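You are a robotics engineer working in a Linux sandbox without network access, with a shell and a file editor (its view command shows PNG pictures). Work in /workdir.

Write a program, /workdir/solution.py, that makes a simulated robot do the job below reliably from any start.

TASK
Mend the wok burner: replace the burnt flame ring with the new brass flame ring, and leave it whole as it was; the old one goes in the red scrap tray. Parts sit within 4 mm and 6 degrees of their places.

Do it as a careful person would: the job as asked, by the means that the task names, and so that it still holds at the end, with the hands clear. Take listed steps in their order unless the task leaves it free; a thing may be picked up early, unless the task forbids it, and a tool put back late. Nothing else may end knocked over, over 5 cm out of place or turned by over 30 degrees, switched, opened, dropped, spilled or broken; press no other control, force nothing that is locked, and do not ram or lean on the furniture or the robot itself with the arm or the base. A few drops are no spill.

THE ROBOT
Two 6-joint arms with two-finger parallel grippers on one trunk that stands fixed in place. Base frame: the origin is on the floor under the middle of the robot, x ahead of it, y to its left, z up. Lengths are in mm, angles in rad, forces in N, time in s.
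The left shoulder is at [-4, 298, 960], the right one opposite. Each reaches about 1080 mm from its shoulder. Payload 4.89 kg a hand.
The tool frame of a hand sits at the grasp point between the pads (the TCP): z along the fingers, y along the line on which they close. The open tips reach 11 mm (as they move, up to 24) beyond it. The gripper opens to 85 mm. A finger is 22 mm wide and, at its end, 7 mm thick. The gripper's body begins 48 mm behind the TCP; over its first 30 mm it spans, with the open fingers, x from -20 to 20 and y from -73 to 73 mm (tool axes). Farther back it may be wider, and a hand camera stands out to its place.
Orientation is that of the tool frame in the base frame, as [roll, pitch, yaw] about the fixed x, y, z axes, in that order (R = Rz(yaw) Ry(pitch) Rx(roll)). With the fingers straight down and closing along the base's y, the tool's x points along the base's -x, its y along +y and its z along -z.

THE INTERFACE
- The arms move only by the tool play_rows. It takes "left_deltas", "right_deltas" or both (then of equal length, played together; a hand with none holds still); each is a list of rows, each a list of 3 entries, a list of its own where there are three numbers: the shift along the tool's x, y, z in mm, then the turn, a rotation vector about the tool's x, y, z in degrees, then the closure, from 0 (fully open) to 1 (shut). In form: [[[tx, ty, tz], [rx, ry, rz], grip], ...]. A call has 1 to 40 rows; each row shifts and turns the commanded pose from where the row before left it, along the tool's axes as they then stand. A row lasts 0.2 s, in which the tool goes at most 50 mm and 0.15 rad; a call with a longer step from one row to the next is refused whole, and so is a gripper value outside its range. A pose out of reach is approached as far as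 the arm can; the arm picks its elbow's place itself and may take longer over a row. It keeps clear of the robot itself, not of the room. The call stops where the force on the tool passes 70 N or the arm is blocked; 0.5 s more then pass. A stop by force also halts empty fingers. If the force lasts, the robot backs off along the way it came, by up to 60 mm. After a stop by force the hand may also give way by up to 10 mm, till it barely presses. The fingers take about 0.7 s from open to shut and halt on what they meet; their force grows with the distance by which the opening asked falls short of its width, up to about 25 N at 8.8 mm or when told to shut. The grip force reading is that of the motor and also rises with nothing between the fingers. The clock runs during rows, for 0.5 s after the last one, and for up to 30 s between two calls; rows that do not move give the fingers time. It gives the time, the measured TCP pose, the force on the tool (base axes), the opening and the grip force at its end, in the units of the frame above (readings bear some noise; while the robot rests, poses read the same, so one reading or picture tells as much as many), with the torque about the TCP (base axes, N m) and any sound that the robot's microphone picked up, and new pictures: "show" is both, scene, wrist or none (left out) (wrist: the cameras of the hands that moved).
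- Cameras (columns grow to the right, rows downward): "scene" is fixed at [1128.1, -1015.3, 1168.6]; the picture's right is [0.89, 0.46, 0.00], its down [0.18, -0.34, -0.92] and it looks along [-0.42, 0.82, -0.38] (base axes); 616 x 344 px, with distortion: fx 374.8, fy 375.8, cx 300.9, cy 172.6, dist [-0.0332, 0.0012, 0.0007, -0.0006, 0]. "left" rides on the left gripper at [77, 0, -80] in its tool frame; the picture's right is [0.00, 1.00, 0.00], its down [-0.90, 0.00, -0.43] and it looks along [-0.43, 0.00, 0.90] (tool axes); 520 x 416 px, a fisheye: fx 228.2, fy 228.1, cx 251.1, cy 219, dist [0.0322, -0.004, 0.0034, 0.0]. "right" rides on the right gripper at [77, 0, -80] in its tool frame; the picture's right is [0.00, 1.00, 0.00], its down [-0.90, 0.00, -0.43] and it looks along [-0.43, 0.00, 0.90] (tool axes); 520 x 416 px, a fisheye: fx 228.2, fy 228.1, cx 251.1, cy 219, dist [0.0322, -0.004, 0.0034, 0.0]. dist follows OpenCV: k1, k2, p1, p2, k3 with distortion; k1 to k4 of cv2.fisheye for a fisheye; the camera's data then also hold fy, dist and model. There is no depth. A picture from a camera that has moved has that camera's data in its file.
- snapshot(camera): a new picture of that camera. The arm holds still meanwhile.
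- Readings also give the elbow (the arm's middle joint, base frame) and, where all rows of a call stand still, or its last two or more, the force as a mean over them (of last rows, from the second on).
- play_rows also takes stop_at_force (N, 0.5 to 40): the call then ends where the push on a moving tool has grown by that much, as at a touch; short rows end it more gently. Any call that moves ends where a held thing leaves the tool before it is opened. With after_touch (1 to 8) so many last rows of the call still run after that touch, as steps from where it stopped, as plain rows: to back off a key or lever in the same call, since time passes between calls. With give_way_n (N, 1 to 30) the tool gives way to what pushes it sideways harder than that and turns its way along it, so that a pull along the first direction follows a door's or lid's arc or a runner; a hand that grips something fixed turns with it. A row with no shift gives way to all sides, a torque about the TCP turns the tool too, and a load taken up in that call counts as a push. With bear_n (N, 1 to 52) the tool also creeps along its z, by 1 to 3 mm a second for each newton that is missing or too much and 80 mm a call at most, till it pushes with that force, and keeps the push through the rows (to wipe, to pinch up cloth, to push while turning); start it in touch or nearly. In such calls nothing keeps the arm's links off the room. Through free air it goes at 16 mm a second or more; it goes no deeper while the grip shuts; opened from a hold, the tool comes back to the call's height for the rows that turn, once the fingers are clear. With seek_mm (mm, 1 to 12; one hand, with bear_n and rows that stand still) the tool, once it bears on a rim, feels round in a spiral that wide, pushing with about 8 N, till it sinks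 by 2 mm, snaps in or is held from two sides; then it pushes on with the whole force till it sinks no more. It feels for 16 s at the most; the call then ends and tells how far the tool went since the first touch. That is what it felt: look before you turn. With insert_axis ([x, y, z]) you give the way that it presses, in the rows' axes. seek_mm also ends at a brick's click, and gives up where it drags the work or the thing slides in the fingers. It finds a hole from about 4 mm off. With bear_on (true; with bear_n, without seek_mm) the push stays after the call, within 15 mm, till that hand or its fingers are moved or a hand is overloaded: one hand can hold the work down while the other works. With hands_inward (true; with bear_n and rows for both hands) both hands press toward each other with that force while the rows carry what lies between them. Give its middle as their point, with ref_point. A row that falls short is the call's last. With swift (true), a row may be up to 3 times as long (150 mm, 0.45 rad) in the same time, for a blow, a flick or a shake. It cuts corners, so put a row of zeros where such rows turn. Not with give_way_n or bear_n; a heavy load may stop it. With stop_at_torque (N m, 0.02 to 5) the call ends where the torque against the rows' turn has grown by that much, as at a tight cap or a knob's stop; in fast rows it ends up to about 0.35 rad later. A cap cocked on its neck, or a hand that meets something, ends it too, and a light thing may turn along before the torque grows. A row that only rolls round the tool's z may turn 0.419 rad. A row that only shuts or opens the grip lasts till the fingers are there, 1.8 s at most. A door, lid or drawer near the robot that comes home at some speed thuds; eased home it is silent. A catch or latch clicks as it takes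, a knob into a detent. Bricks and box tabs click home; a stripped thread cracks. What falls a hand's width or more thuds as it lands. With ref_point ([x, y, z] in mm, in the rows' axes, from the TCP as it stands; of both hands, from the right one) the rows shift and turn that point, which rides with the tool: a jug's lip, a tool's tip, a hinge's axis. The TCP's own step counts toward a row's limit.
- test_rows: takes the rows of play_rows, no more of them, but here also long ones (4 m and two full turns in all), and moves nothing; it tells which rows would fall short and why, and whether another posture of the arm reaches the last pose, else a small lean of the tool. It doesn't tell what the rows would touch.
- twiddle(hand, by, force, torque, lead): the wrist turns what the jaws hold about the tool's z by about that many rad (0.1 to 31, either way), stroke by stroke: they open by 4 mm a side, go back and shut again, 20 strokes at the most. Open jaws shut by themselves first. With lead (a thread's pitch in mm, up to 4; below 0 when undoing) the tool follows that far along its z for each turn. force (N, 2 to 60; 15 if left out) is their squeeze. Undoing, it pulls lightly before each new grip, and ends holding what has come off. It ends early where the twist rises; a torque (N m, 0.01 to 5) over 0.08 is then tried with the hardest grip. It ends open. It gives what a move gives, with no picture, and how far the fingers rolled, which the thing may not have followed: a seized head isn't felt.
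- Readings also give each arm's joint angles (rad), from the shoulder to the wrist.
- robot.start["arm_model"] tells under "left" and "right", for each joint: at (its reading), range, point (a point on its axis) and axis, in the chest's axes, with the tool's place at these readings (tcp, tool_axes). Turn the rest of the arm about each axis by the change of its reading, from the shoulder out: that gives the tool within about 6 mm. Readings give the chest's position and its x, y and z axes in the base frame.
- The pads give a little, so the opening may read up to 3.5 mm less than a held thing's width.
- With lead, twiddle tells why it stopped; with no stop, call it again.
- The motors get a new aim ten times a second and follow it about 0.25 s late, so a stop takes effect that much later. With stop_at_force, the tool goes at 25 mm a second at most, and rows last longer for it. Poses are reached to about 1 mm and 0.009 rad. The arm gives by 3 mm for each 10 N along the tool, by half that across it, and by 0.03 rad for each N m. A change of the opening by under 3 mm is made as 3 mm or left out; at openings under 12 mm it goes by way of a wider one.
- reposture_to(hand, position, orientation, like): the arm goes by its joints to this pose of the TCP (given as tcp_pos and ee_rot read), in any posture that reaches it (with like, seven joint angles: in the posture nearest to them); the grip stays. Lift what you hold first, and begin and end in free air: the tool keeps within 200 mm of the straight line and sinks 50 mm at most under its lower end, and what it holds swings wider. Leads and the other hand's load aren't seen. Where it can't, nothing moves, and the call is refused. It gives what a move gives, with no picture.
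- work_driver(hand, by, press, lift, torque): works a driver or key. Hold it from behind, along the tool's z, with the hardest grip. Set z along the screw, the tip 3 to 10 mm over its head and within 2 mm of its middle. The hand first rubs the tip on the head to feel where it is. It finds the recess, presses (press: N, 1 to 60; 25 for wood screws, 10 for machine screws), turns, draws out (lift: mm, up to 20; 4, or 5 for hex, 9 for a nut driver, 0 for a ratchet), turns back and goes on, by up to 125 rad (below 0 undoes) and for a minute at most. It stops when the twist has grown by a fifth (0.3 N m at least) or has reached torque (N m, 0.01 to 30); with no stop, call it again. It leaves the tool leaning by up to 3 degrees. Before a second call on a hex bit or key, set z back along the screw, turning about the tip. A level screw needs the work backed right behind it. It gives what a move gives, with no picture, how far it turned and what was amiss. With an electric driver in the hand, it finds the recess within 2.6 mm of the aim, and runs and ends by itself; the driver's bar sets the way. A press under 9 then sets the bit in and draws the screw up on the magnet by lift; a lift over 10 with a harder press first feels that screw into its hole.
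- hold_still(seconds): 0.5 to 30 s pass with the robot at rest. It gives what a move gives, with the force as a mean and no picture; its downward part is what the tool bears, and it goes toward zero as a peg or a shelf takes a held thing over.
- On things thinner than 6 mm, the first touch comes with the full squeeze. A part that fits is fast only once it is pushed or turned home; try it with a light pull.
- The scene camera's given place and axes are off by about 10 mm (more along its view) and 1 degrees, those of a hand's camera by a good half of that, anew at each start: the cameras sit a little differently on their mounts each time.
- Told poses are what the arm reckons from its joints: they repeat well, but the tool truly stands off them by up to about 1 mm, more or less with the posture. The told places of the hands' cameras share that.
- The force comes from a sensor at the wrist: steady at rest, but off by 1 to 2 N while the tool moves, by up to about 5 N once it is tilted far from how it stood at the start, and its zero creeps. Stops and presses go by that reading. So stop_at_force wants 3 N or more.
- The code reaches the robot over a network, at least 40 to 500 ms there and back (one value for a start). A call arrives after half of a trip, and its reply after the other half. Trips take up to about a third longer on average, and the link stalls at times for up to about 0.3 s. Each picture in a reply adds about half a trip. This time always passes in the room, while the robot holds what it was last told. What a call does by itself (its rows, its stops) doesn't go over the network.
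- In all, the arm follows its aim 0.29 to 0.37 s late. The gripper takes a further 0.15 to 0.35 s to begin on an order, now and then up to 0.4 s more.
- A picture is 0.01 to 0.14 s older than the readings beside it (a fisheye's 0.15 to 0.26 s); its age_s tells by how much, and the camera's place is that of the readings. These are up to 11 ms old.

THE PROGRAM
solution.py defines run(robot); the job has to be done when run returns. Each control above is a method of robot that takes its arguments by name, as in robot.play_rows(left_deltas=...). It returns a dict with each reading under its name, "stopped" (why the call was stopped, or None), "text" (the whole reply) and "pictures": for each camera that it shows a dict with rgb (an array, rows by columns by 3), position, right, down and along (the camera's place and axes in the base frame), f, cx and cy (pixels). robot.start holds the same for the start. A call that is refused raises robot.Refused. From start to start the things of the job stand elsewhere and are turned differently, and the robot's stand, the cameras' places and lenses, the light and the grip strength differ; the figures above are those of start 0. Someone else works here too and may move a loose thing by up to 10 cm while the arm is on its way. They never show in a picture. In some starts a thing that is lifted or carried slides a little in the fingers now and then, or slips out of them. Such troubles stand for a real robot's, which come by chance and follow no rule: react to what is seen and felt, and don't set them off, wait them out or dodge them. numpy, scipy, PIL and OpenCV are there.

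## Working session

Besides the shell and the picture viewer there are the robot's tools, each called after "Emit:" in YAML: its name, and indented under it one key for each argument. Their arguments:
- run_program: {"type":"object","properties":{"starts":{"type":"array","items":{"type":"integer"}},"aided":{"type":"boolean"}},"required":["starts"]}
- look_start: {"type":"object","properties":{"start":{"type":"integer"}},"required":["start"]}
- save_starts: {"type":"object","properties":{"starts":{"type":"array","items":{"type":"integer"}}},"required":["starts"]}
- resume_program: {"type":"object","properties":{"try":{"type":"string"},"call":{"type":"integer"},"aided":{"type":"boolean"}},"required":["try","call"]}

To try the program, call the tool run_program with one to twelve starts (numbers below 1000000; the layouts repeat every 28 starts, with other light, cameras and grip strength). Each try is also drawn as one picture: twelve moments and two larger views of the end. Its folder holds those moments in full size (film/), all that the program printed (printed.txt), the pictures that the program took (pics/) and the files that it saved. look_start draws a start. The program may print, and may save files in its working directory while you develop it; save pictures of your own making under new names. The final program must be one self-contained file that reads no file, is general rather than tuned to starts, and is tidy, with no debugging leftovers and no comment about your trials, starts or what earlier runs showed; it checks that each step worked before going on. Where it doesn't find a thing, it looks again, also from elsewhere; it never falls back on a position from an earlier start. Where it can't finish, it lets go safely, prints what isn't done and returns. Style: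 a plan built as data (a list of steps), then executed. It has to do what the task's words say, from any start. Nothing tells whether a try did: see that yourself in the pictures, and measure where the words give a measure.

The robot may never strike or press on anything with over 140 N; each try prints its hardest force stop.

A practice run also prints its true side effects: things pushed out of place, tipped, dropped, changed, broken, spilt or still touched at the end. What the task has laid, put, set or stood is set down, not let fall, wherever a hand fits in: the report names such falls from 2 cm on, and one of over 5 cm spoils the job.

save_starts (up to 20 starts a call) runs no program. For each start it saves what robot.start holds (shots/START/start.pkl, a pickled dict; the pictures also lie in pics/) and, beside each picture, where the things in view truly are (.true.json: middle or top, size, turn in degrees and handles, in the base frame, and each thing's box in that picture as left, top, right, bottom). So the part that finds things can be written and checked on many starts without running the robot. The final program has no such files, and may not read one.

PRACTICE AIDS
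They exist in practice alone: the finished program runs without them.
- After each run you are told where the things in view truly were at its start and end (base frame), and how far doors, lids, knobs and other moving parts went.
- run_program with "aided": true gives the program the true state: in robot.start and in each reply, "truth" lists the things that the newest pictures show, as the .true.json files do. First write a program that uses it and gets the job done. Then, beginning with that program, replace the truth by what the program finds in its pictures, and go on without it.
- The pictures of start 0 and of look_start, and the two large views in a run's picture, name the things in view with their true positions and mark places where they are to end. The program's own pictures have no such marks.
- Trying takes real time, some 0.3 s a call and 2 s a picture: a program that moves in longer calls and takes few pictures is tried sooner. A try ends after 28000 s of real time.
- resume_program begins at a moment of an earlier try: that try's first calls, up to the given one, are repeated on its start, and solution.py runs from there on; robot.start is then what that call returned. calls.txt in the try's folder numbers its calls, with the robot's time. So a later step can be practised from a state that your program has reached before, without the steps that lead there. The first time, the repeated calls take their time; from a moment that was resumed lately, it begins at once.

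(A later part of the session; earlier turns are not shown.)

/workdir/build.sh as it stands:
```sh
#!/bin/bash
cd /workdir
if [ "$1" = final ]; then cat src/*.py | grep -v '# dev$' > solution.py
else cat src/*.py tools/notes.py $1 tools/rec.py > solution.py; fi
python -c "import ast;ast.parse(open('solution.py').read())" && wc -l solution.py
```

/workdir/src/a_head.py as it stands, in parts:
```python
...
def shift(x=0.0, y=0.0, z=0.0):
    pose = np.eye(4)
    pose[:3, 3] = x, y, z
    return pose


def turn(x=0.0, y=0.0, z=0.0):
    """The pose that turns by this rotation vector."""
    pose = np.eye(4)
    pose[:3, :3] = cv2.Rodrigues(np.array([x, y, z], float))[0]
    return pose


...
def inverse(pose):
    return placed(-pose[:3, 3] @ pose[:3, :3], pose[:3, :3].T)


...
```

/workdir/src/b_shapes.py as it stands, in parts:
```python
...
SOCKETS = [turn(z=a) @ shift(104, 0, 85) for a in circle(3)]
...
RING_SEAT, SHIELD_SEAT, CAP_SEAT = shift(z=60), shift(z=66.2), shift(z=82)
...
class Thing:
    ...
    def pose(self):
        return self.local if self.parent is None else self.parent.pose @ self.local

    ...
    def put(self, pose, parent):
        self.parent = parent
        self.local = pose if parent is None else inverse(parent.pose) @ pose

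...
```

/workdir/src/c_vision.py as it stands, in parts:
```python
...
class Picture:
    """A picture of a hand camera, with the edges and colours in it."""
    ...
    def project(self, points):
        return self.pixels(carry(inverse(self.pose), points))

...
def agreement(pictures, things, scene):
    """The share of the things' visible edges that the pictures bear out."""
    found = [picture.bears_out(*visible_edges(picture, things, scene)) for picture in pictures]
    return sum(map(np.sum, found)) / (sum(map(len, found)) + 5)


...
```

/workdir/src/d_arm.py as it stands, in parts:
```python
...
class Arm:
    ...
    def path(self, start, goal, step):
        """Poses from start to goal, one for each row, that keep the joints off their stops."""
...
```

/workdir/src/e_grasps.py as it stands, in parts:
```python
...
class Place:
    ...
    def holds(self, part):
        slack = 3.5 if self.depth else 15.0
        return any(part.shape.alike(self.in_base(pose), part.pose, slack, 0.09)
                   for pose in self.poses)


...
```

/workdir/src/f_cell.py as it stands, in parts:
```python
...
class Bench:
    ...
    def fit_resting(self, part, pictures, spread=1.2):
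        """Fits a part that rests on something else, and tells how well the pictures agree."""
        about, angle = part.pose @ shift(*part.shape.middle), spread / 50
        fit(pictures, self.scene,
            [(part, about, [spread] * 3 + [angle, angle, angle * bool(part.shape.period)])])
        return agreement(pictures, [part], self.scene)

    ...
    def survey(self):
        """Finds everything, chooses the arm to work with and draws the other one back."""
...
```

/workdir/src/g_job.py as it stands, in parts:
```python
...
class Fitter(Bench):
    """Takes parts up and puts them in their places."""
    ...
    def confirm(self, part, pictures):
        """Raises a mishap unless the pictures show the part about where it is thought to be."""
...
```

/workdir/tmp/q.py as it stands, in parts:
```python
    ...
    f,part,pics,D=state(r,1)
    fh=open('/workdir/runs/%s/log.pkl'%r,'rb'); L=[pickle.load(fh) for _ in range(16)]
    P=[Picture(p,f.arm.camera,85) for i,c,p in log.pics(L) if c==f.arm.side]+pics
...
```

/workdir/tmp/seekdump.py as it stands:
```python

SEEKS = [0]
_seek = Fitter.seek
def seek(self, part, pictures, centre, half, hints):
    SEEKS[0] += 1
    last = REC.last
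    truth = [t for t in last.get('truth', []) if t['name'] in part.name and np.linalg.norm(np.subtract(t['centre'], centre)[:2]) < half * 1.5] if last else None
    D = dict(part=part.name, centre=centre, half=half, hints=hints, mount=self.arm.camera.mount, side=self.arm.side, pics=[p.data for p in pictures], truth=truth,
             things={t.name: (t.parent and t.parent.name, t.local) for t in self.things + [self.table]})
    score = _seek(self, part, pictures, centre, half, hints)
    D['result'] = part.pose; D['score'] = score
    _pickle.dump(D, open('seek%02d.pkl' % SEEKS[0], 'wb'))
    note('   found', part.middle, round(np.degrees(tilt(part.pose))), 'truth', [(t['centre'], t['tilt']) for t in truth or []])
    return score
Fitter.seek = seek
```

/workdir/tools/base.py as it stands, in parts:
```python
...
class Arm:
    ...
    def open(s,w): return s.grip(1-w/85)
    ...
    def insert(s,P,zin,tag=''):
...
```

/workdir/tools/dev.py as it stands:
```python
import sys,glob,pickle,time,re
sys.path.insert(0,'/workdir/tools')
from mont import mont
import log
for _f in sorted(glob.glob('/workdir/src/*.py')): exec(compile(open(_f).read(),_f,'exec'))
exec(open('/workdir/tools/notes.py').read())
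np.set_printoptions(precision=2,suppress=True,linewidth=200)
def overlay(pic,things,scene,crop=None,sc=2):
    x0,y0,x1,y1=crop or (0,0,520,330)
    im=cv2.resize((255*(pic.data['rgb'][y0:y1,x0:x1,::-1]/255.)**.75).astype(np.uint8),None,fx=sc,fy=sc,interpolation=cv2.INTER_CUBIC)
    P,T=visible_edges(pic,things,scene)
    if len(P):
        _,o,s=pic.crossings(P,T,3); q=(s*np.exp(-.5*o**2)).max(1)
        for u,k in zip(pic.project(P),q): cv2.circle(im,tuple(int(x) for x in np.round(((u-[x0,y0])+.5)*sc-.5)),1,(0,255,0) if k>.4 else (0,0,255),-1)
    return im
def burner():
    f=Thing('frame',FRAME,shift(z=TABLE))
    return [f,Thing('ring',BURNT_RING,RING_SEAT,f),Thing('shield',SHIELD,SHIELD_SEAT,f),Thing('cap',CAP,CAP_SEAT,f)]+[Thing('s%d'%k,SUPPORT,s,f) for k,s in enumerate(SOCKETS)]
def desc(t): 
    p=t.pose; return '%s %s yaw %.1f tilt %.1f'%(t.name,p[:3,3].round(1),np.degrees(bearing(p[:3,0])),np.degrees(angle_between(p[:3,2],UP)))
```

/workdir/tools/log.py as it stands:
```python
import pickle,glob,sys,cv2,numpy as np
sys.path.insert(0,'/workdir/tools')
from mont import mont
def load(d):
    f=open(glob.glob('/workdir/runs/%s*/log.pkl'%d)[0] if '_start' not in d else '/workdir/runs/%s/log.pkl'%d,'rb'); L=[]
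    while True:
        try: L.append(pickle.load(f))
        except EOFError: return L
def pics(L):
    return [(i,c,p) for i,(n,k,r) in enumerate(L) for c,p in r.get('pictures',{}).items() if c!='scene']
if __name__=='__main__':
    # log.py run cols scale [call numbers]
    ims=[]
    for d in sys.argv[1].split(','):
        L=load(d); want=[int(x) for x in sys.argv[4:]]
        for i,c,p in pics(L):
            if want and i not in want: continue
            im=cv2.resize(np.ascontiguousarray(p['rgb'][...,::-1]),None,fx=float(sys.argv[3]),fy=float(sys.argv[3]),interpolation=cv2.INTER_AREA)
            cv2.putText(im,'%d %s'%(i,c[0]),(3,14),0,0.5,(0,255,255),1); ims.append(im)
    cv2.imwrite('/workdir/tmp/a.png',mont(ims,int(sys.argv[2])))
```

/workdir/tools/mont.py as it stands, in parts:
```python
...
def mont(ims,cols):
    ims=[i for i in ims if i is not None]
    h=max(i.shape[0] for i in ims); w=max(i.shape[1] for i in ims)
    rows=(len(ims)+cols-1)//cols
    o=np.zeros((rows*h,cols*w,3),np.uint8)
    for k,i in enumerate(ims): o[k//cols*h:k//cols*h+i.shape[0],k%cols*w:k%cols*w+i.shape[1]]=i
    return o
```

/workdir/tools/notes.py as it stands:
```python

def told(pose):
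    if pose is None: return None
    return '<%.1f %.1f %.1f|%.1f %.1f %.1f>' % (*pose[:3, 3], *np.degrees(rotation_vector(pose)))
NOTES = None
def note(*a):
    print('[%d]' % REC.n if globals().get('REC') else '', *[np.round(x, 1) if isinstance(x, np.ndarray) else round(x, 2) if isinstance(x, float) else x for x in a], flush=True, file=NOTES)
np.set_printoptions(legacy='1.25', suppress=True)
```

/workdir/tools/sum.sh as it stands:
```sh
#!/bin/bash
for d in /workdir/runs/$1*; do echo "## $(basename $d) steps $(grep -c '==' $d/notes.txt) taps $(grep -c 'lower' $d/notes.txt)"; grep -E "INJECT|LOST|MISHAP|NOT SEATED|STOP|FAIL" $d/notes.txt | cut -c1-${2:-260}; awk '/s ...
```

```bash
cd /workdir; ls runs/034_start40 runs/034_start40/film; ls runs/034_start40/pics | wc -l; sed -n '1,3p' runs/034_start40/calls.txt | cut -c1-250; sed -n '300,$p' runs/034_start40/calls.txt | cut -c1-120 | awk 'NR%1==0' | head -210
```

```text
runs/034_start40:
calls.txt
film
film.png
pics
printed.txt
solution.py

runs/034_start40/film:
00_0s.png
01_40s.png
02_83s.png
03_114s.png
04_146s.png
05_214s.png
06_280s.png
07_420s.png
08_526s.png
09_649s.png
10_892s.png
11_969s.png
214
1 2.0 s play_rows
2 2.1 s snapshot
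3 4.1 s play_rows
300 614.0 s play_rows
301 616.2 s play_rows
302 620.3 s play_rows
303 620.3 s snapshot
304 623.1 s play_rows
305 624.9 s play_rows
306 626.0 s play_rows
307 626.1 s snapshot
308 629.2 s play_rows
309 630.5 s play_rows
310 631.7 s play_rows
311 633.0 s play_rows
312 634.3 s play_rows
313 638.6 s play_rows
314 640.6 s play_rows
315 642.5 s play_rows
316 644.3 s play_rows
317 644.4 s snapshot
318 647.2 s play_rows
319 648.9 s play_rows
320 650.1 s play_rows
321 650.2 s snapshot
322 653.3 s play_rows
323 654.6 s play_rows
324 655.7 s play_rows
325 660.6 s play_rows
326 661.9 s play_rows
327 663.8 s play_rows
328 663.9 s snapshot
329 671.9 s play_rows
330 672.0 s snapshot
331 675.8 s play_rows
332 675.9 s snapshot
333 680.1 s play_rows
334 680.2 s snapshot
335 684.0 s play_rows
336 684.1 s snapshot
337 688.3 s play_rows
338 688.4 s snapshot
339 692.2 s play_rows
340 692.3 s snapshot
341 696.3 s play_rows
342 696.3 s snapshot
343 700.2 s play_rows
344 700.2 s snapshot
345 704.7 s play_rows
346 704.8 s snapshot
347 708.6 s play_rows
348 708.6 s snapshot
349 711.6 s play_rows
350 711.7 s snapshot
351 713.4 s play_rows
352 715.8 s play_rows
353 716.9 s play_rows
354 718.5 s play_rows
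355 720.7 s play_rows
356 722.7 s play_rows
357 722.7 s snapshot
358 725.7 s play_rows
359 727.4 s play_rows
360 728.6 s play_rows
361 728.7 s snapshot
362 731.9 s play_rows
363 733.2 s play_rows
364 734.3 s play_rows
365 735.6 s play_rows
366 739.3 s play_rows
367 741.1 s play_rows
368 743.1 s play_rows
369 744.8 s play_rows
370 744.9 s snapshot
371 747.8 s play_rows
372 749.5 s play_rows
373 750.6 s play_rows
374 750.7 s snapshot
375 753.8 s play_rows
376 755.1 s play_rows
377 756.3 s play_rows
378 759.6 s play_rows
379 761.6 s play_rows
380 763.5 s play_rows
381 765.3 s play_rows
382 765.4 s snapshot
383 768.3 s play_rows
384 770.0 s play_rows
385 771.1 s play_rows
386 771.2 s snapshot
387 774.2 s play_rows
388 775.5 s play_rows
389 776.7 s play_rows
390 780.3 s play_rows
391 782.3 s play_rows
392 784.2 s play_rows
393 786.0 s play_rows
394 786.0 s snapshot
395 788.9 s play_rows
396 790.6 s play_rows
397 791.7 s play_rows
398 791.8 s snapshot
399 794.9 s play_rows
400 796.2 s play_rows
401 797.4 s play_rows
402 798.7 s play_rows
403 802.0 s play_rows
404 803.9 s play_rows
405 805.9 s play_rows
406 807.6 s play_rows
407 807.7 s snapshot
408 810.6 s play_rows
409 812.4 s play_rows
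410 813.5 s play_rows
411 813.6 s snapshot
412 816.9 s play_rows
413 818.2 s play_rows
414 819.4 s play_rows
415 820.7 s play_rows
416 824.4 s play_rows
417 826.9 s play_rows
418 829.3 s play_rows
419 831.1 s play_rows
420 831.1 s snapshot
421 834.0 s play_rows
422 835.8 s play_rows
423 836.9 s play_rows
424 837.0 s snapshot
425 840.3 s play_rows
426 841.7 s play_rows
427 842.8 s play_rows
428 846.4 s play_rows
429 848.4 s play_rows
430 850.3 s play_rows
431 852.1 s play_rows
432 852.2 s snapshot
433 855.2 s play_rows
434 856.9 s play_rows
435 858.0 s play_rows
436 858.1 s snapshot
437 861.4 s play_rows
438 862.7 s play_rows
439 863.9 s play_rows
440 867.3 s play_rows
441 869.2 s play_rows
442 871.2 s play_rows
443 873.0 s play_rows
444 873.0 s snapshot
445 876.0 s play_rows
446 877.8 s play_rows
447 878.9 s play_rows
448 879.0 s snapshot
449 882.3 s play_rows
450 883.6 s play_rows
451 884.8 s play_rows
452 888.3 s play_rows
453 890.2 s play_rows
454 892.2 s play_rows
455 893.9 s play_rows
456 894.0 s snapshot
457 897.1 s play_rows
458 898.8 s play_rows
459 899.9 s play_rows
460 900.1 s snapshot
461 903.4 s play_rows
462 904.7 s play_rows
463 905.8 s play_rows
464 910.1 s play_rows
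465 912.0 s play_rows
466 914.2 s play_rows
467 916.0 s play_rows
468 916.0 s snapshot
469 918.9 s play_rows
470 920.6 s play_rows
471 921.8 s play_rows
472 921.8 s snapshot
473 924.9 s play_rows
474 926.2 s play_rows
475 927.3 s play_rows
476 930.9 s play_rows
477 932.8 s play_rows
478 934.7 s play_rows
479 936.6 s play_rows
480 936.7 s snapshot
481 939.5 s play_rows
482 941.2 s play_rows
483 942.4 s play_rows
484 942.4 s snapshot
485 945.4 s play_rows
486 946.7 s play_rows
487 947.8 s play_rows
488 949.2 s play_rows
489 950.5 s play_rows
490 955.2 s play_rows
491 956.5 s play_rows
492 958.5 s play_rows
493 958.6 s snapshot
494 963.4 s play_rows
495 963.5 s snapshot
496 967.3 s play_rows
497 967.4 s snapshot
498 969.3 s play_rows
```

View /workdir/runs/034_start40/film.png

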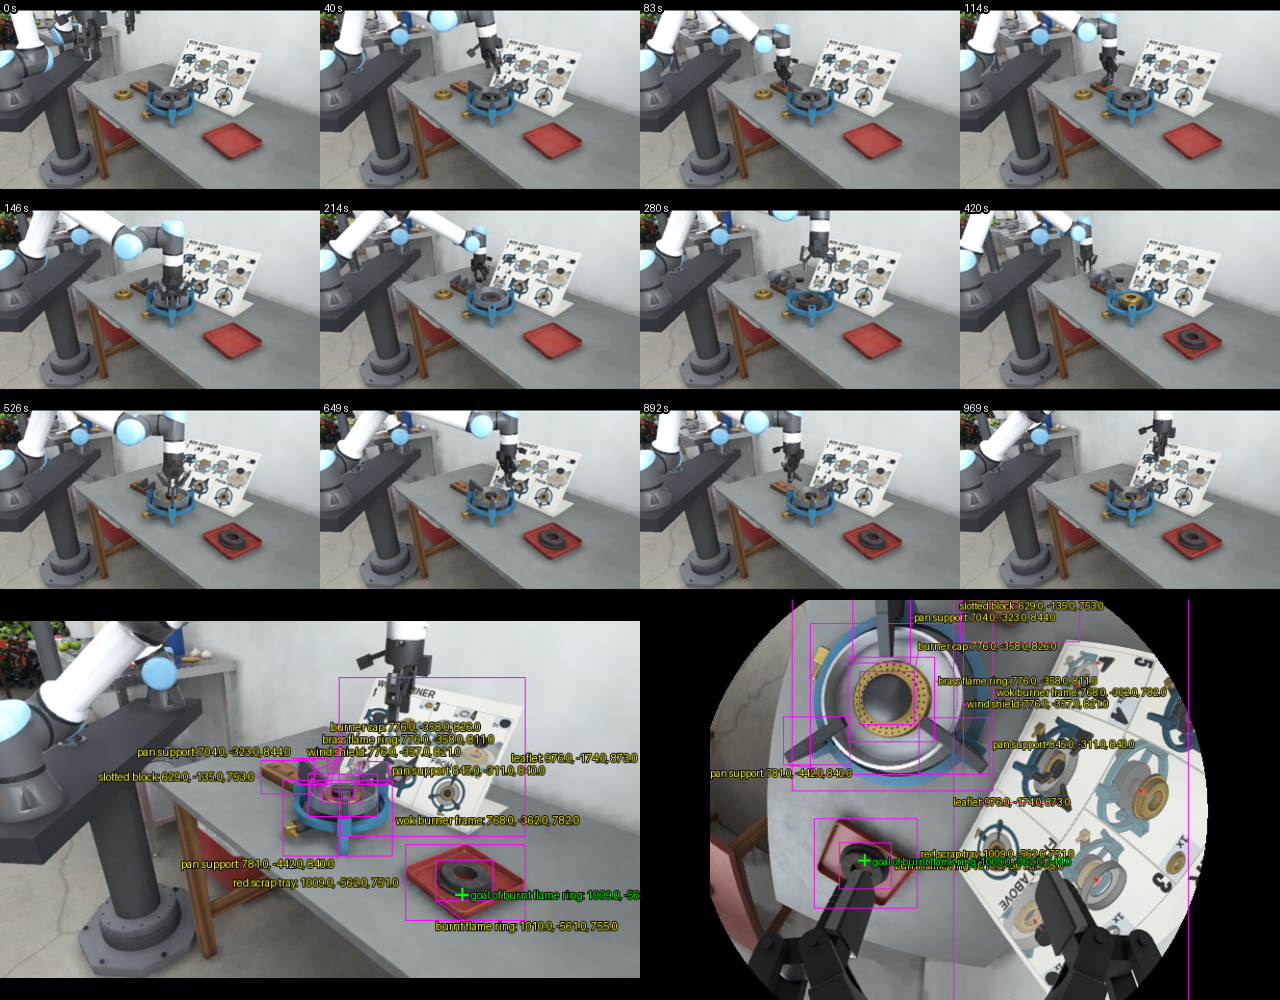

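```bash
cd /workdir; ./build.sh tmp/seekdump.py; ls runs/034_start40/pics | tail -5
```

```text
1856 solution.py
542_right.png
544_right.json
544_right.png
546_right.json
546_right.png
```

Emit:
run_program:
  starts: [40,37]
  aided: true

```text
start 40: the program ran to its end; ended at 714 s after 342 calls; force stops 0; side effects: none; picture: runs/035_start40/film.png
truly, at the start (base frame, mm): wok burner frame middle [768.0, -362.0, 782.0], turned -57.0 degrees; wind shield middle [775.0, -358.0, 821.0], turned -57.0 degrees; brass flame ring middle [518.0, -199.0, 751.0], turned 61.0 degrees; burner cap middle [775.0, -358.0, 826.0], turned -57.0 degrees; pan support middle [846.0, -311.0, 840.0], turned 33.0 degrees; pan support middle [700.0, -320.0, 840.0], turned 153.0 degrees; pan support middle [780.0, -442.0, 840.0], turned -87.0 degrees; burnt flame ring middle [775.0, -358.0, 811.0], turned -57.0 degrees; red scrap tray top [1009.0, -562.0, 744.0], turned -57.0 degrees; slotted block middle [629.0, -134.0, 753.0], turned -45.0 degrees
truly, at the end (base frame, mm): wok burner frame middle [768.0, -362.0, 782.0], turned -57.0 degrees; wind shield middle [776.0, -357.0, 821.0], turned -56.0 degrees; brass flame ring middle [776.0, -358.0, 811.0], turned 64.0 degrees; burner cap middle [775.0, -358.0, 826.0], turned -47.0 degrees; pan support middle [846.0, -310.0, 840.0], turned 34.0 degrees; pan support middle [700.0, -320.0, 840.0], turned 154.0 degrees; pan support middle [781.0, -442.0, 840.0], turned -86.0 degrees; burnt flame ring middle [1006.0, -563.0, 755.0], turned -58.0 degrees; red scrap tray top [1009.0, -562.0, 744.0], turned -57.0 degrees; leaflet middle [976.0, -174.0, 873.0], turned -44.0 degrees; red scrap tray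 middle [1009.0, -562.0, 751.0], turned -57.0 degrees; slotted block middle [630.0, -134.0, 753.0], turned -45.0 degrees
Trying again, as the burner cap has slipped.
Trying again, as the burnt flame ring has slipped.
real 884 cpu 99 calls 342

start 37: the program ran to its end; ended at 783 s after 382 calls; force stops 0; side effects: none; picture: runs/035_start37/film.png
truly, at the start (base frame, mm): wok burner frame middle [788.0, -339.0, 782.0], turned -48.0 degrees; wind shield middle [795.0, -333.0, 821.0], turned -48.0 degrees; brass flame ring middle [521.0, -254.0, 751.0], turned -133.0 degrees; burner cap middle [795.0, -333.0, 826.0], turned -48.0 degrees; pan support middle [857.0, -276.0, 840.0], turned 42.0 degrees; pan support middle [714.0, -306.0, 840.0], turned 162.0 degrees; pan support middle [812.0, -415.0, 840.0], turned -78.0 degrees; burnt flame ring middle [795.0, -333.0, 811.0], turned -48.0 degrees; red scrap tray top [889.0, -600.0, 744.0], turned -80.0 degrees; slotted block middle [629.0, -134.0, 753.0], turned -45.0 degrees
truly, at the end (base frame, mm): wok burner frame middle [788.0, -339.0, 782.0], turned -48.0 degrees; wind shield middle [795.0, -333.0, 821.0], turned -47.0 degrees; brass flame ring middle [795.0, -333.0, 811.0], turned -137.0 degrees; burner cap middle [795.0, -332.0, 826.0], turned 113.0 degrees; pan support middle [857.0, -276.0, 840.0], turned 42.0 degrees; pan support middle [715.0, -307.0, 840.0], turned 162.0 degrees; pan support middle [813.0, -416.0, 840.0], turned -78.0 degrees; burnt flame ring middle [890.0, -599.0, 755.0], turned -50.0 degrees; red scrap tray top [889.0, -600.0, 744.0], turned -80.0 degrees; leaflet middle [1038.0, -180.0, 873.0], turned -51.0 degrees; red scrap tray middle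 [889.0, -600.0, 751.0], turned -80.0 degrees; slotted block middle [631.0, -135.0, 753.0], turned -45.0 degrees
Trying again, as the wind shield has slipped.
Trying again, as the burner cap has slipped.
real 996 cpu 104 calls 382
```

```bash
cd /workdir; tools/sum.sh 035; ls runs/034_start40/pics/*.png | sed 's/.*\///' | tr '\n' ' '; echo; grep snapshot runs/034_start40/calls.txt | awk '{printf "%s ",$1}'; echo; cat runs/034_start40/pics/546_right.json; cat tools/mont.py
```

```text
## 035_start37 steps 18 taps 14
[177] 349.2 STOP ['stopped in row 7 (right hand): the held thing left the tool; the commanded pose is now the measured one']
[178] LOST wind shield 0.0 [623.8  69.7 769.5]
[178] MISHAP the wind shield has slipped
[227] 445.9 STOP ['heard: thud', 'stopped in row 6 (right hand): the held thing left the tool; the commanded pose is now the measured one']
[228] LOST burner cap 0.0 [738.3 -49.3 856.2]
[228] MISHAP the burner cap has slipped
## 035_start40 steps 18 taps 11
[98] 209.0 STOP ['stopped in row 6 (right hand): the held thing left the tool; the commanded pose is now the measured one']
[99] LOST burner cap 0.0 [691.5  16.5 785.1]
[99] MISHAP the burner cap has slipped
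[142] 303.9 STOP ['stopped in row 6 (right hand): the held thing left the tool; the commanded pose is now the measured one']
[143] LOST burnt flame ring 0.0 [ 775.6 -357.9  821.6]
[143] MISHAP the burnt flame ring has slipped
000_left.png 000_right.png 000_scene.png 002_left.png 004_right.png 008_right.png 011_right.png 014_right.png 017_right.png 019_right.png 022_right.png 033_right.png 038_right.png 047_right.png 052_right.png 063_right.png 068_right.png 077_right.png 082_right.png 093_right.png 098_right.png 106_right.png 108_right.png 119_right.png 121_right.png 128_right.png 130_right.png 141_right.png 143_right.png 149_right.png 152_right.png 163_right.png 165_right.png 167_right.png 169_right.png 172_right.png 174_right.png 176_right.png 178_right.png 181_right.png 190_right.png 195_right.png 201_right.png 206_right.png 213_right.png 217_right.png 227_right.png 232_right.png 239_right.png 243_right.png 251_right.png 255_right.png 263_right.png 267_right.png 274_right.png 279_right.png 286_right.png 290_right.png 300_right.png 304_right.png 312_right.png 317_right.png 319_right.png 324_right.png 332_right.png 336_right.png 344_right.png 348_right.png 358_right.png 363_right.png 370_right.png 372_right.png 374_right.png 376_right.png 379_right.png 381_right.png 383_right.png 385_right.png 387_right.png 389_right.png 391_right.png 393_right.png 401_right.png 405_right.png 414_right.png 418_right.png 427_right.png 431_right.png 439_right.png 443_right.png 453_right.png 457_right.png 466_right.png 470_right.png 479_right.png 483_right.png 491_right.png 495_right.png 504_right.png 508_right.png 516_right.png 520_right.png 528_right.png 533_right.png 542_right.png 544_right.png 546_right.png 
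2 4 7 9 11 13 15 17 26 30 37 41 50 54 61 65 74 78 85 87 96 98 104 106 115 117 123 125 135 137 139 141 143 145 147 149 151 160 164 170 174 181 185 194 198 205 209 216 220 227 231 238 242 249 253 262 266 273 278 280 284 292 296 303 307 317 321 328 330 332 334 336 338 340 342 344 346 348 350 357 361 370 374 382 386 394 398 407 411 420 424 432 436 444 448 456 460 468 472 480 484 493 495 497 
{"position": [820.4, -300.2, 1028.6], "right": [0.3545, 0.9351, -0.0022], "down": [0.8475, -0.3203, 0.4231], "along": [0.395, -0.1518, -0.906], "f": 228.2, "cx": 251.1, "cy": 219.0, "fy": 228.1, "dist": [0.0322, -0.004, 0.0034, 0.0], "model": "fisheye", "age_s": 0.212}import sys,cv2,numpy as np,pickle,json
def crop(s,cam,names,scale=4,pad=15):
    d=pickle.load(open(f'shots/{s}/start.pkl','rb'))
    im=d['pictures'][cam]['rgb']
    b=[t['box'] for t in json.load(open(f'shots/{s}/pics/000_{cam}.true.json'))['things'] if t['name'] in names and 'box' in t]
    if not b: return None
    b=np.array(b); x0,y0=np.maximum(b[:,:2].min(0)-pad,0); x1,y1=b[:,2:].max(0)+pad
    return cv2.resize(im[y0:y1,x0:x1,::-1],None,fx=scale,fy=scale,interpolation=cv2.INTER_CUBIC)
def mont(ims,cols):
    ims=[i for i in ims if i is not None]
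    h=max(i.shape[0] for i in ims); w=max(i.shape[1] for i in ims)
    rows=(len(ims)+cols-1)//cols
    o=np.zeros((rows*h,cols*w,3),np.uint8)
    for k,i in enumerate(ims): o[k//cols*h:k//cols*h+i.shape[0],k%cols*w:k%cols*w+i.shape[1]]=i
    return o
```

```bash
cd /workdir; cat > tools/pics.py <<'E'
import sys,glob,cv2,numpy as np
sys.path.insert(0,'/workdir/tools')
from mont import mont
def table(run):
    calls=[int(l.split()[0]) for l in open('/workdir/runs/%s/calls.txt'%run) if 'snapshot' in l]
    files=[f for f in sorted(glob.glob('/workdir/runs/%s/pics/*.png'%run),key=lambda f:int(f.split('/')[-1].split('_')[0])) if '/000_' not in f]
    return dict(zip(calls,files))
if __name__=='__main__':
    T=table(sys.argv[1]); cols=int(sys.argv[2]); sc=float(sys.argv[3]); x0,y0,x1,y1=map(int,sys.argv[4].split(','))
    ims=[]
    for c in map(int,sys.argv[5:]):
        im=cv2.imread(T[c])[y0:y1,x0:x1]; im=cv2.resize((255*(im/255.)**.7).astype(np.uint8),None,fx=sc,fy=sc,interpolation=cv2.INTER_CUBIC)
        cv2.putText(im,str(c),(4,16),0,.6,(0,255,255),2); ims.append(im)
    cv2.imwrite('/workdir/tmp/a.png',mont(ims,cols))
E
python tools/pics.py 034_start40 4 1.5 140,110,370,330 284 292 296 303 342 344 346 348 350 357 361 370 484 493 495 497
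```

```text
(no output)
```

View /workdir/tmp/a.png

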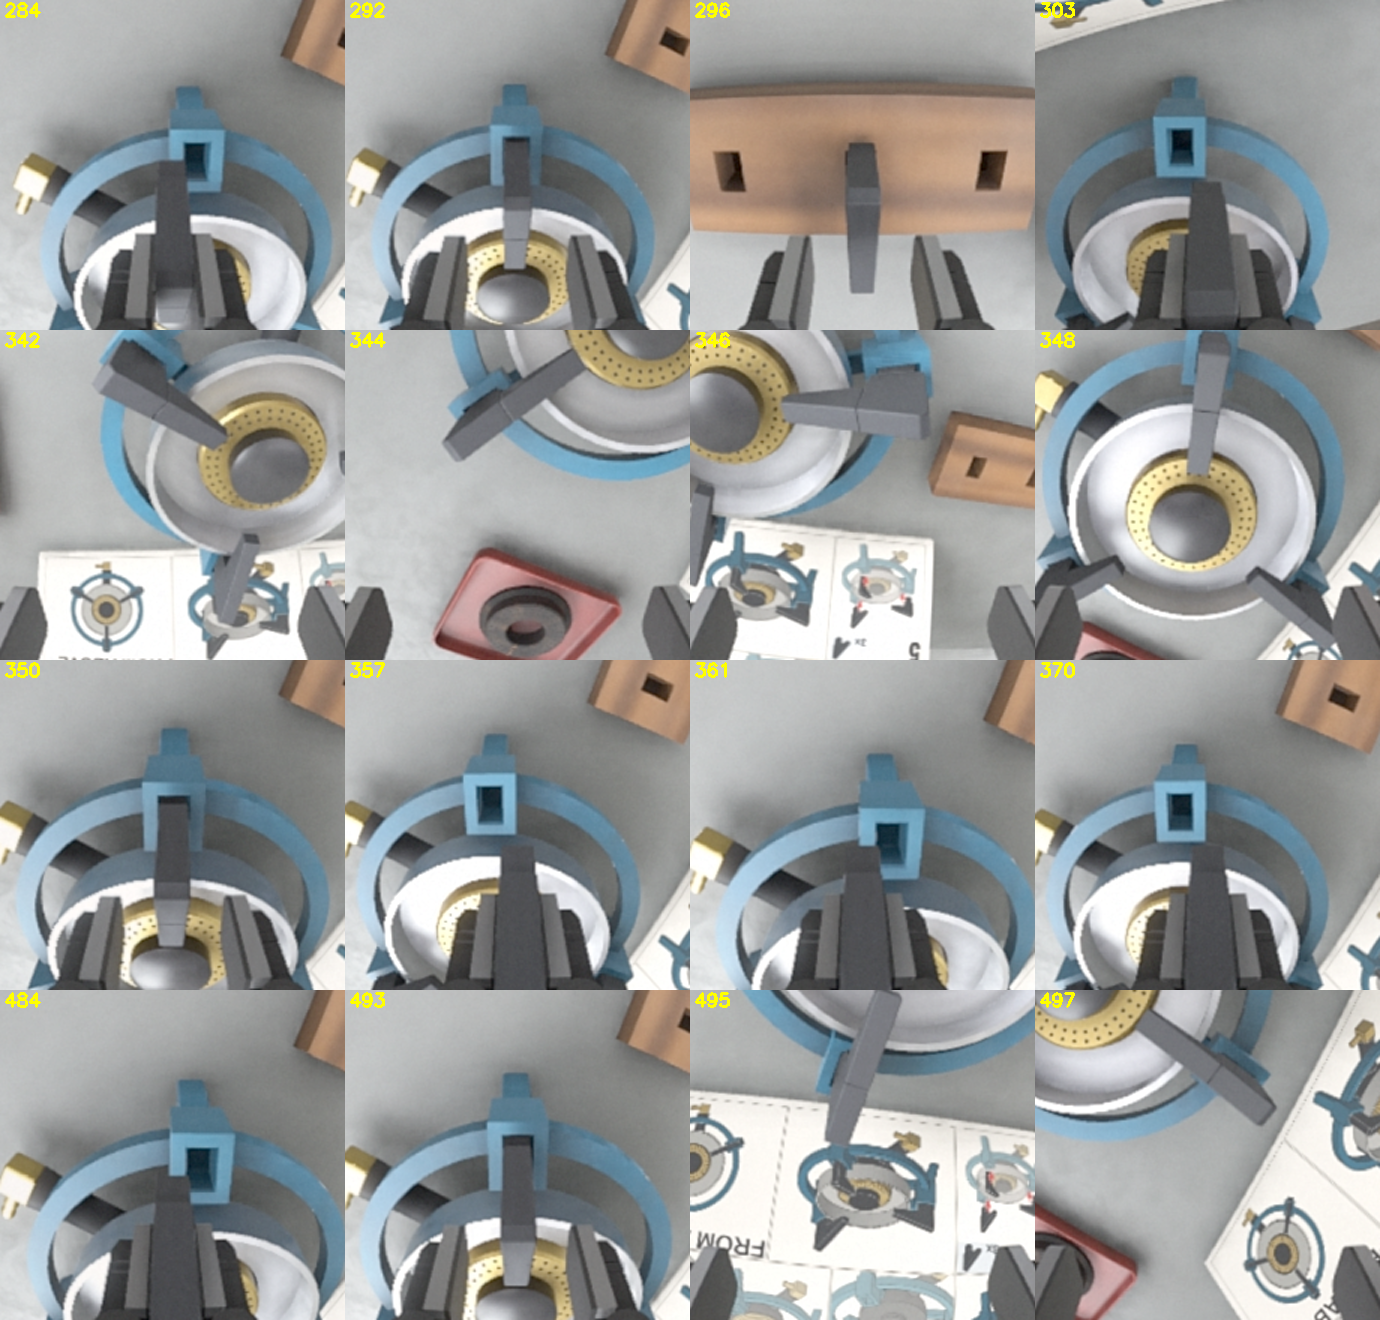

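```bash
cd /workdir; cat > tmp/r40.py <<'E'
import sys,json; sys.path.insert(0,'/workdir/tools')
from dev import *
import pics as PP
def data(run,c):
    f=PP.table(run)[c]; d=json.load(open(f.replace('.png','.json'))); d['rgb']=cv2.imread(f)[:,:,::-1].copy(); return d
class Fake:
    class Refused(Exception): pass
    def __init__(s,run,like):
        s.start=pickle.load(open('/workdir/runs/%s/log.pkl'%like,'rb'))[2]; s.run=run; s.calls=list(PP.table(run)); s.f=None
    def play_rows(s,**k):
        r=dict(s.start); r['stopped']=None; r['text']=''; return r
    def snapshot(s,camera): return {'pictures':{camera:data(s.run,s.calls.pop(0))}}
def surveyed(run,like):
    r=Fake(run,like); f=Fitter(r); f.survey(); return f
if __name__=='__main__':
    f=surveyed('034_start40','035_start40')
    f.burnt_ring.put(shift(1010,-561,744),None); f.brass_ring.put(f.frame.pose@RING_SEAT,f.frame)
    pic=lambda c,o=85: Picture(data('034_start40',c),f.arm.camera,o)
    s=f.supports[1]
    def show(cs,o=85):
        s.local=SOCKETS[1]; P=[pic(c,o) for c in cs]; f.confirm(s,P); print(cs,'->',told(inverse(SOCKETS[1])@s.local),f.sockets[1].holds(s))
    show([292],34); show([346,348]); show([350],34); show([493],34)
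    s.local=SOCKETS[1]; f.confirm(s,[pic(292,34)]); f.confirm(s,[pic(346),pic(348)]); print(told(inverse(SOCKETS[1])@s.local),f.sockets[1].holds(s))
    f.confirm(s,[pic(350,34)]); print(told(inverse(SOCKETS[1])@s.local),f.sockets[1].holds(s))
E
cd tmp; python r40.py | cut -c1-200; cd ..; cp solution.py tmp/dev_keep.py; cat > solution.py <<'E'
def run(robot):
    r = robot.snapshot(camera='right')
    print(robot.start['right_tcp_pos'], robot.start['right_ee_rot'], robot.start['right_width'])
    for t in r.get('truth', []):
        if 'support' in t['name'] or 'frame' in t['name']: print({k: v for k, v in t.items() if k != 'box'})
E
```

```text
 search burner frame [0.41, 0.45, 0.44, 0.21] <766.6 -357.2 752.5|0.1 0.0 34.9>
 mount <-0.9 -5.6 11.4|-0.1 0.0 0.2> ['<775.1 -357.7 740.1|0.0 0.0 33.4>']
 mount <6.6 5.4 1.9|0.0 0.4 0.8> ['<775.2 -357.7 739.9|-0.0 0.0 33.4>']
 search slotted block [0.87, 0.22, 0.12, 0.2] <628.9 -134.2 739.8|0.1 0.0 45.0>
 search brass flame ring [0.79, 0.37, 0.16, 0.26] <517.5 -199.5 740.3|0.0 0.0 0.0>
 search scrap tray [0.82, 0.57, 0.3, 0.34] <1008.9 -563.5 738.6|0.0 0.1 -56.8>
 mount <-0.8 -7.0 11.1|-0.4 0.0 0.1> ['<775.2 -357.6 740.2|0.0 0.0 33.5>', '<629.0 -134.4 740.0|0.0 0.0 44.9>', '<517.6 -199.3 739.9|0.0 0.0 0.0>', '<1008.9 -563.2 739.9|0.0 0.0 -56.9>']
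 mount <7.9 4.2 3.4|-0.1 0.2 0.7> ['<775.2 -357.6 739.9|-0.0 0.0 33.5>', '<629.0 -134.4 739.9|-0.0 0.0 45.0>', '<517.6 -199.3 740.0|0.0 0.0 0.0>', '<1008.9 -563.3 740.0|-0.0 0.0 -56.9>']
 search table [0.68, 0.35, 0.37, 0.37] <877.6 -283.5 739.2|0.1 -0.0 -45.1>
 search leaflet [0.66, 0.36, 0.22, 0.29] <976.2 -173.5 740.1|-0.4 0.1 45.5>
 mount <-1.8 -7.1 11.4|-0.3 0.1 0.2> ['<775.4 -357.8 740.1|0.0 -0.0 33.5>', '<629.3 -134.3 740.0|0.0 -0.0 44.9>', '<517.8 -199.3 740.0|0.0 0.0 0.0>', '<1009.1 -563.1 739.7|0.0 0.0 -56.9>']
 track burner frame 0.76 <-0.0 -0.0 -0.0|-0.0 -0.0 0.0>
 track burner frame 0.77 <0.5 0.1 0.2|-0.0 0.1 0.1>
 confirm pan support 2 0.52 <-2.2 1.2 1.1|1.1 0.3 0.5>
[292] -> <-2.2 1.2 1.1|1.1 0.3 0.5> True
 track burner frame 0.76 <-0.4 0.0 -0.4|0.1 -0.1 -0.2>
 confirm pan support 2 0.49 <-4.0 0.8 0.7|1.4 2.6 0.0>
[346, 348] -> <-4.0 0.8 0.7|1.4 2.6 0.0> False
 track burner frame 0.78 <0.3 0.0 0.4|-0.1 0.0 0.0>
 confirm pan support 2 0.43 <-1.0 0.9 -0.1|0.7 1.5 -0.1>
[350] -> <-1.0 0.9 -0.1|0.7 1.5 -0.1> True
 track burner frame 0.77 <-0.2 0.0 -0.1|0.0 0.0 0.1>
 confirm pan support 2 0.57 <-1.9 1.3 1.3|0.8 -0.5 -0.3>
[493] -> <-1.9 1.3 1.3|0.8 -0.5 -0.3> True
 track burner frame 0.77 <0.3 -0.1 0.0|0.0 0.0 0.1>
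 confirm pan support 2 0.51 <-2.2 1.2 1.1|1.1 0.3 0.5>
 track burner frame 0.76 <-0.4 -0.0 -0.4|0.1 -0.1 -0.2>
 confirm pan support 2 0.48 <-1.9 -0.3 -0.0|0.4 2.4 -0.4>
<-4.1 0.9 1.1|1.5 2.7 0.1> False
 track burner frame 0.77 <0.3 0.1 0.4|-0.1 0.0 0.0>
 confirm pan support 2 0.49 <1.9 0.4 -1.8|0.3 -0.1 -0.4>
<-2.3 1.4 -0.9|1.9 2.6 -0.3> True
```

Emit:
resume_program:
  try: "034_start40"
  call: 350
  aided: true

```text
start 40: the program ran to its end; ended at 712 s after 1 calls; force stops 0; side effects: none; picture: runs/036_start40/film.png
truly, at the start (base frame, mm): wok burner frame middle [768.0, -362.0, 782.0], turned -57.0 degrees; wind shield middle [775.0, -358.0, 821.0], turned -57.0 degrees; brass flame ring middle [518.0, -199.0, 751.0], turned 61.0 degrees; burner cap middle [775.0, -358.0, 826.0], turned -57.0 degrees; pan support middle [846.0, -311.0, 840.0], turned 33.0 degrees; pan support middle [700.0, -320.0, 840.0], turned 153.0 degrees; pan support middle [780.0, -442.0, 840.0], turned -87.0 degrees; burnt flame ring middle [775.0, -358.0, 811.0], turned -57.0 degrees; red scrap tray top [1009.0, -562.0, 744.0], turned -57.0 degrees; slotted block middle [629.0, -134.0, 753.0], turned -45.0 degrees
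truly, at the end (base frame, mm): wok burner frame middle [768.0, -362.0, 782.0], turned -57.0 degrees; wind shield middle [776.0, -357.0, 821.0], turned -57.0 degrees; brass flame ring middle [776.0, -358.0, 811.0], turned 60.0 degrees; burner cap middle [776.0, -358.0, 826.0], turned -56.0 degrees; pan support middle [845.0, -311.0, 840.0], turned 33.0 degrees; pan support middle [704.0, -322.0, 844.0], turned 153.0 degrees; pan support middle [781.0, -442.0, 840.0], turned -86.0 degrees; burnt flame ring middle [1010.0, -561.0, 755.0], turned -61.0 degrees; red scrap tray top [1009.0, -562.0, 744.0], turned -57.0 degrees; slotted block middle [629.0, -135.0, 753.0], turned -45.0 degrees; leaflet middle [976.0, -174.0, 873.0], turned -44.0 degrees; red scrap tray middle [1009.0, -562.0, 751.0], turned -57.0 degrees
[689.2, -313.7, 903.3] [-3.117, 0.054, 2.681] 33.9
{'name': 'wok burner frame', 'centre': [768.0, -362.0, 782.0], 'size': [231.0, 274.0, 85.0], 'yaw': -57.0, 'tilt': 0, 'foot_top_z': [740.0, 825.0]}
{'name': 'pan support', 'centre': [845.0, -311.0, 840.0], 'size': [73.0, 12.0, 70.0], 'yaw': 33.0, 'tilt': 0, 'foot_top_z': [805.0, 875.0]}
{'name': 'pan support', 'centre': [704.0, -322.0, 844.0], 'size': [73.0, 12.0, 70.0], 'yaw': 153.0, 'tilt': 10, 'foot_top_z': [803.0, 884.0]}
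{'name': 'pan support', 'centre': [781.0, -442.0, 840.0], 'size': [73.0, 12.0, 70.0], 'yaw': -86.0, 'tilt': 0, 'foot_top_z': [805.0, 875.0]}
```

Emit:
resume_program:
  try: "034_start40"
  call: 284
  aided: true

```text
start 40: the program ran to its end; ended at 585 s after 1 calls; force stops 0; side effects: burner support1 is still touched; picture: runs/037_start40/film.png
truly, at the start (base frame, mm): wok burner frame middle [768.0, -362.0, 782.0], turned -57.0 degrees; wind shield middle [775.0, -358.0, 821.0], turned -57.0 degrees; brass flame ring middle [518.0, -199.0, 751.0], turned 61.0 degrees; burner cap middle [775.0, -358.0, 826.0], turned -57.0 degrees; pan support middle [846.0, -311.0, 840.0], turned 33.0 degrees; pan support middle [700.0, -320.0, 840.0], turned 153.0 degrees; pan support middle [780.0, -442.0, 840.0], turned -87.0 degrees; burnt flame ring middle [775.0, -358.0, 811.0], turned -57.0 degrees; red scrap tray top [1009.0, -562.0, 744.0], turned -57.0 degrees; slotted block middle [629.0, -134.0, 753.0], turned -45.0 degrees
truly, at the end (base frame, mm): wok burner frame middle [768.0, -362.0, 782.0], turned -57.0 degrees; wind shield middle [776.0, -357.0, 821.0], turned -57.0 degrees; brass flame ring middle [776.0, -358.0, 811.0], turned 60.0 degrees; burner cap middle [776.0, -358.0, 826.0], turned -56.0 degrees; pan support middle [616.0, -148.0, 782.0], turned 45.0 degrees; pan support middle [696.0, -333.0, 878.0], turned 154.0 degrees; pan support middle [781.0, -442.0, 840.0], turned -86.0 degrees; burnt flame ring middle [1010.0, -561.0, 755.0], turned -61.0 degrees; red scrap tray top [1009.0, -562.0, 744.0], turned -57.0 degrees; slotted block middle [629.0, -135.0, 753.0], turned -45.0 degrees; leaflet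 middle [976.0, -174.0, 873.0], turned -44.0 degrees; red scrap tray middle [1009.0, -562.0, 751.0], turned -57.0 degrees
[678.8, -324.5, 921.9] [-3.138, -0.023, 2.677] 11.9
{'name': 'wok burner frame', 'centre': [768.0, -362.0, 782.0], 'size': [231.0, 274.0, 85.0], 'yaw': -57.0, 'tilt': 0, 'foot_top_z': [740.0, 825.0]}
{'name': 'pan support', 'centre': [616.0, -148.0, 782.0], 'size': [73.0, 12.0, 70.0], 'yaw': 45.0, 'tilt': 0, 'foot_top_z': [747.0, 817.0]}
{'name': 'pan support', 'centre': [696.0, -333.0, 878.0], 'size': [73.0, 12.0, 70.0], 'yaw': 154.0, 'tilt': 12, 'foot_top_z': [837.0, 920.0]}
{'name': 'pan support', 'centre': [781.0, -442.0, 840.0], 'size': [73.0, 12.0, 70.0], 'yaw': -86.0, 'tilt': 0, 'foot_top_z': [805.0, 875.0]}
```

Emit:
resume_program:
  try: "034_start40"
  call: 361
  aided: true

```text
start 40: the program ran to its end; ended at 729 s after 1 calls; force stops 0; side effects: burner support1 is still touched; picture: runs/038_start40/film.png
truly, at the start (base frame, mm): wok burner frame middle [768.0, -362.0, 782.0], turned -57.0 degrees; wind shield middle [775.0, -358.0, 821.0], turned -57.0 degrees; brass flame ring middle [518.0, -199.0, 751.0], turned 61.0 degrees; burner cap middle [775.0, -358.0, 826.0], turned -57.0 degrees; pan support middle [846.0, -311.0, 840.0], turned 33.0 degrees; pan support middle [700.0, -320.0, 840.0], turned 153.0 degrees; pan support middle [780.0, -442.0, 840.0], turned -87.0 degrees; burnt flame ring middle [775.0, -358.0, 811.0], turned -57.0 degrees; red scrap tray top [1009.0, -562.0, 744.0], turned -57.0 degrees; slotted block middle [629.0, -134.0, 753.0], turned -45.0 degrees
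truly, at the end (base frame, mm): wok burner frame middle [768.0, -362.0, 782.0], turned -57.0 degrees; wind shield middle [776.0, -357.0, 821.0], turned -57.0 degrees; brass flame ring middle [776.0, -358.0, 811.0], turned 60.0 degrees; burner cap middle [776.0, -358.0, 826.0], turned -56.0 degrees; pan support middle [845.0, -311.0, 840.0], turned 33.0 degrees; pan support middle [695.0, -332.0, 875.0], turned 154.0 degrees; pan support middle [781.0, -442.0, 840.0], turned -86.0 degrees; burnt flame ring middle [1010.0, -561.0, 755.0], turned -61.0 degrees; red scrap tray top [1009.0, -562.0, 744.0], turned -57.0 degrees; slotted block middle [629.0, -135.0, 753.0], turned -45.0 degrees; leaflet middle [976.0, -174.0, 873.0], turned -44.0 degrees; red scrap tray middle [1009.0, -562.0, 751.0], turned -57.0 degrees
[680.0, -325.0, 893.4] [3.14, -0.024, 2.684] 11.9
{'name': 'wok burner frame', 'centre': [768.0, -362.0, 782.0], 'size': [231.0, 274.0, 85.0], 'yaw': -57.0, 'tilt': 0, 'foot_top_z': [740.0, 825.0]}
{'name': 'pan support', 'centre': [845.0, -311.0, 840.0], 'size': [73.0, 12.0, 70.0], 'yaw': 33.0, 'tilt': 0, 'foot_top_z': [805.0, 875.0]}
{'name': 'pan support', 'centre': [695.0, -332.0, 876.0], 'size': [73.0, 12.0, 70.0], 'yaw': 154.0, 'tilt': 16, 'foot_top_z': [832.0, 919.0]}
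{'name': 'pan support', 'centre': [781.0, -442.0, 840.0], 'size': [73.0, 12.0, 70.0], 'yaw': -86.0, 'tilt': 0, 'foot_top_z': [805.0, 875.0]}
```

```bash
cd /workdir; sed -n '270,293p' runs/034_start40/calls.txt | tr '\n' ';'; grep -h 'confirm pan support' runs/03[12]*/notes.txt | awk '{print $6}' | sort -n | awk '{a[NR]=$1} END {print NR, a[1], a[int(NR*.02)], a[int(NR*.1)], a[int(NR*.25)], a[int(NR*.5)], a[int(NR*.9)]}'
```

```text
270 559.0 s play_rows;271 561.1 s play_rows;272 566.2 s play_rows;273 566.2 s snapshot;274 569.2 s play_rows;275 571.0 s play_rows;276 573.1 s play_rows;277 575.7 s play_rows;278 575.8 s snapshot;279 578.7 s play_rows;280 578.7 s snapshot;281 581.4 s play_rows;282 583.2 s play_rows;283 584.3 s play_rows;284 584.4 s snapshot;285 587.4 s play_rows;286 588.7 s play_rows;287 589.8 s play_rows;288 593.1 s play_rows;289 596.5 s play_rows;290 597.8 s play_rows;291 599.8 s play_rows;292 599.8 s snapshot;293 604.6 s play_rows;240 0.48 0.52 0.6 0.65 0.72 0.84
```

```bash
cd /workdir/tmp; cat > r41.py <<'E'
from r40 import *
import io,contextlib
with contextlib.redirect_stdout(io.StringIO()): f=surveyed('034_start40','035_start40')
f.burnt_ring.put(shift(1010,-561,744),None); f.brass_ring.put(f.frame.pose@RING_SEAT,f.frame)
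pic=lambda c,o=85: Picture(data('034_start40',c),f.arm.camera,o)
s=f.supports[1]; ims=[]
for cs,o in (([292],34),([346],85),([348],85),([346,348],85),([350],34),([493],34)):
    P=[pic(c,o) for c in cs]; print(cs)
    for a,x,z in ((0,0,0),(-.09,-1.5,3),(-.175,-2.4,7.6),(-.26,-2.4,11),(.09,1.5,3),(.175,2.4,7.6)):
        s.local=SOCKETS[1]@shift(x,0,z)@turn(y=a); s0=agreement(P,[s],f.scene); sc=f.fit_resting(s,P,1.5)
        print('   ',a,round(s0,2),round(sc,2),told(inverse(SOCKETS[1])@s.local))
        if len(cs)==1 and a in (0,-.175) and cs[0]!=493:
            u=P[0].project(s.middle).astype(int); ims.append(overlay(P[0],[s],f.scene,(u[0]-55,u[1]-55,u[0]+55,u[1]+55),3))
cv2.imwrite('a.png',mont(ims,4))
E
python r41.py
```

```text
[292]
    0 0.36 0.53 <-2.6 0.9 1.3|1.2 0.3 0.6>
    -0.09 0.42 0.61 <-1.4 0.9 5.1|1.4 -5.5 0.5>
    -0.175 0.56 0.69 <-2.5 0.8 7.3|1.4 -9.9 0.3>
    -0.26 0.43 0.54 <-2.3 0.7 11.5|1.1 -14.6 0.4>
    0.09 0.36 0.44 <2.8 0.2 4.0|0.1 7.3 0.6>
    0.175 0.42 0.44 <4.4 0.0 6.9|-0.1 7.6 0.5>
[346]
    0 0.15 0.5 <-4.1 -2.0 1.8|1.2 -1.6 -3.6>
    -0.09 0.21 0.64 <-2.6 -0.9 4.9|-0.1 -8.1 -0.8>
    -0.175 0.51 0.59 <-2.1 -0.0 7.3|-0.6 -9.4 -0.2>
    -0.26 0.27 0.61 <-1.3 0.4 9.8|-1.6 -11.1 0.2>
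    0.09 0.08 0.31 <-1.1 -1.5 3.9|1.9 2.4 -5.2>
    0.175 0.07 0.15 <0.6 -2.5 7.8|-1.0 10.3 -2.1>
[348]
    0 0.45 0.55 <-1.0 1.0 0.4|1.8 -0.7 0.2>
    -0.09 0.59 0.61 <-2.3 1.1 4.5|1.1 -4.4 0.8>
    -0.175 0.68 0.72 <-1.9 0.8 7.7|0.7 -9.8 0.6>
    -0.26 0.62 0.64 <-1.9 0.7 11.0|0.3 -15.5 0.8>
    0.09 0.42 0.58 <-2.8 0.9 4.8|1.2 5.5 0.3>
    0.175 0.36 0.33 <3.1 1.7 7.5|1.3 9.7 1.3>
[346, 348]
    0 0.32 0.5 <-4.2 0.8 0.7|1.5 2.8 0.0>
    -0.09 0.44 0.68 <-2.1 0.7 6.5|0.7 -9.2 0.5>
    -0.175 0.62 0.68 <-2.0 0.7 6.9|0.6 -9.5 0.5>
    -0.26 0.46 0.67 <-1.9 0.5 7.3|0.3 -9.8 0.4>
    0.09 0.27 0.35 <-0.4 1.0 2.0|1.5 3.2 0.1>
    0.175 0.22 0.23 <2.0 -0.2 8.0|-0.2 9.2 -0.3>
[350]
    0 0.34 0.46 <-1.2 0.8 0.1|1.6 1.8 -0.2>
    -0.09 0.46 0.54 <-0.7 0.5 5.0|0.9 -5.8 -0.1>
    -0.175 0.67 0.7 <-2.4 0.4 7.1|0.9 -9.9 -0.1>
    -0.26 0.5 0.61 <-1.2 0.5 9.5|1.1 -12.3 -0.2>
    0.09 0.31 0.44 <4.3 0.0 5.3|0.8 1.5 -0.7>
    0.175 0.29 0.46 <-0.1 0.8 6.9|2.0 10.6 -1.2>
[493]
    0 0.27 0.57 <-2.1 1.2 1.4|0.9 -0.5 -0.3>
    -0.09 0.32 0.58 <-2.0 1.1 1.6|0.9 -1.4 -0.2>
    -0.175 0.37 0.7 <-2.7 0.9 9.2|0.6 -12.3 -0.2>
    -0.26 0.38 0.7 <-2.4 0.9 9.5|0.6 -12.6 -0.2>
    0.09 0.32 0.45 <3.6 0.7 2.9|0.5 7.4 -0.5>
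    0.175 0.25 0.5 <4.8 1.2 6.5|1.5 8.4 -0.4>
```

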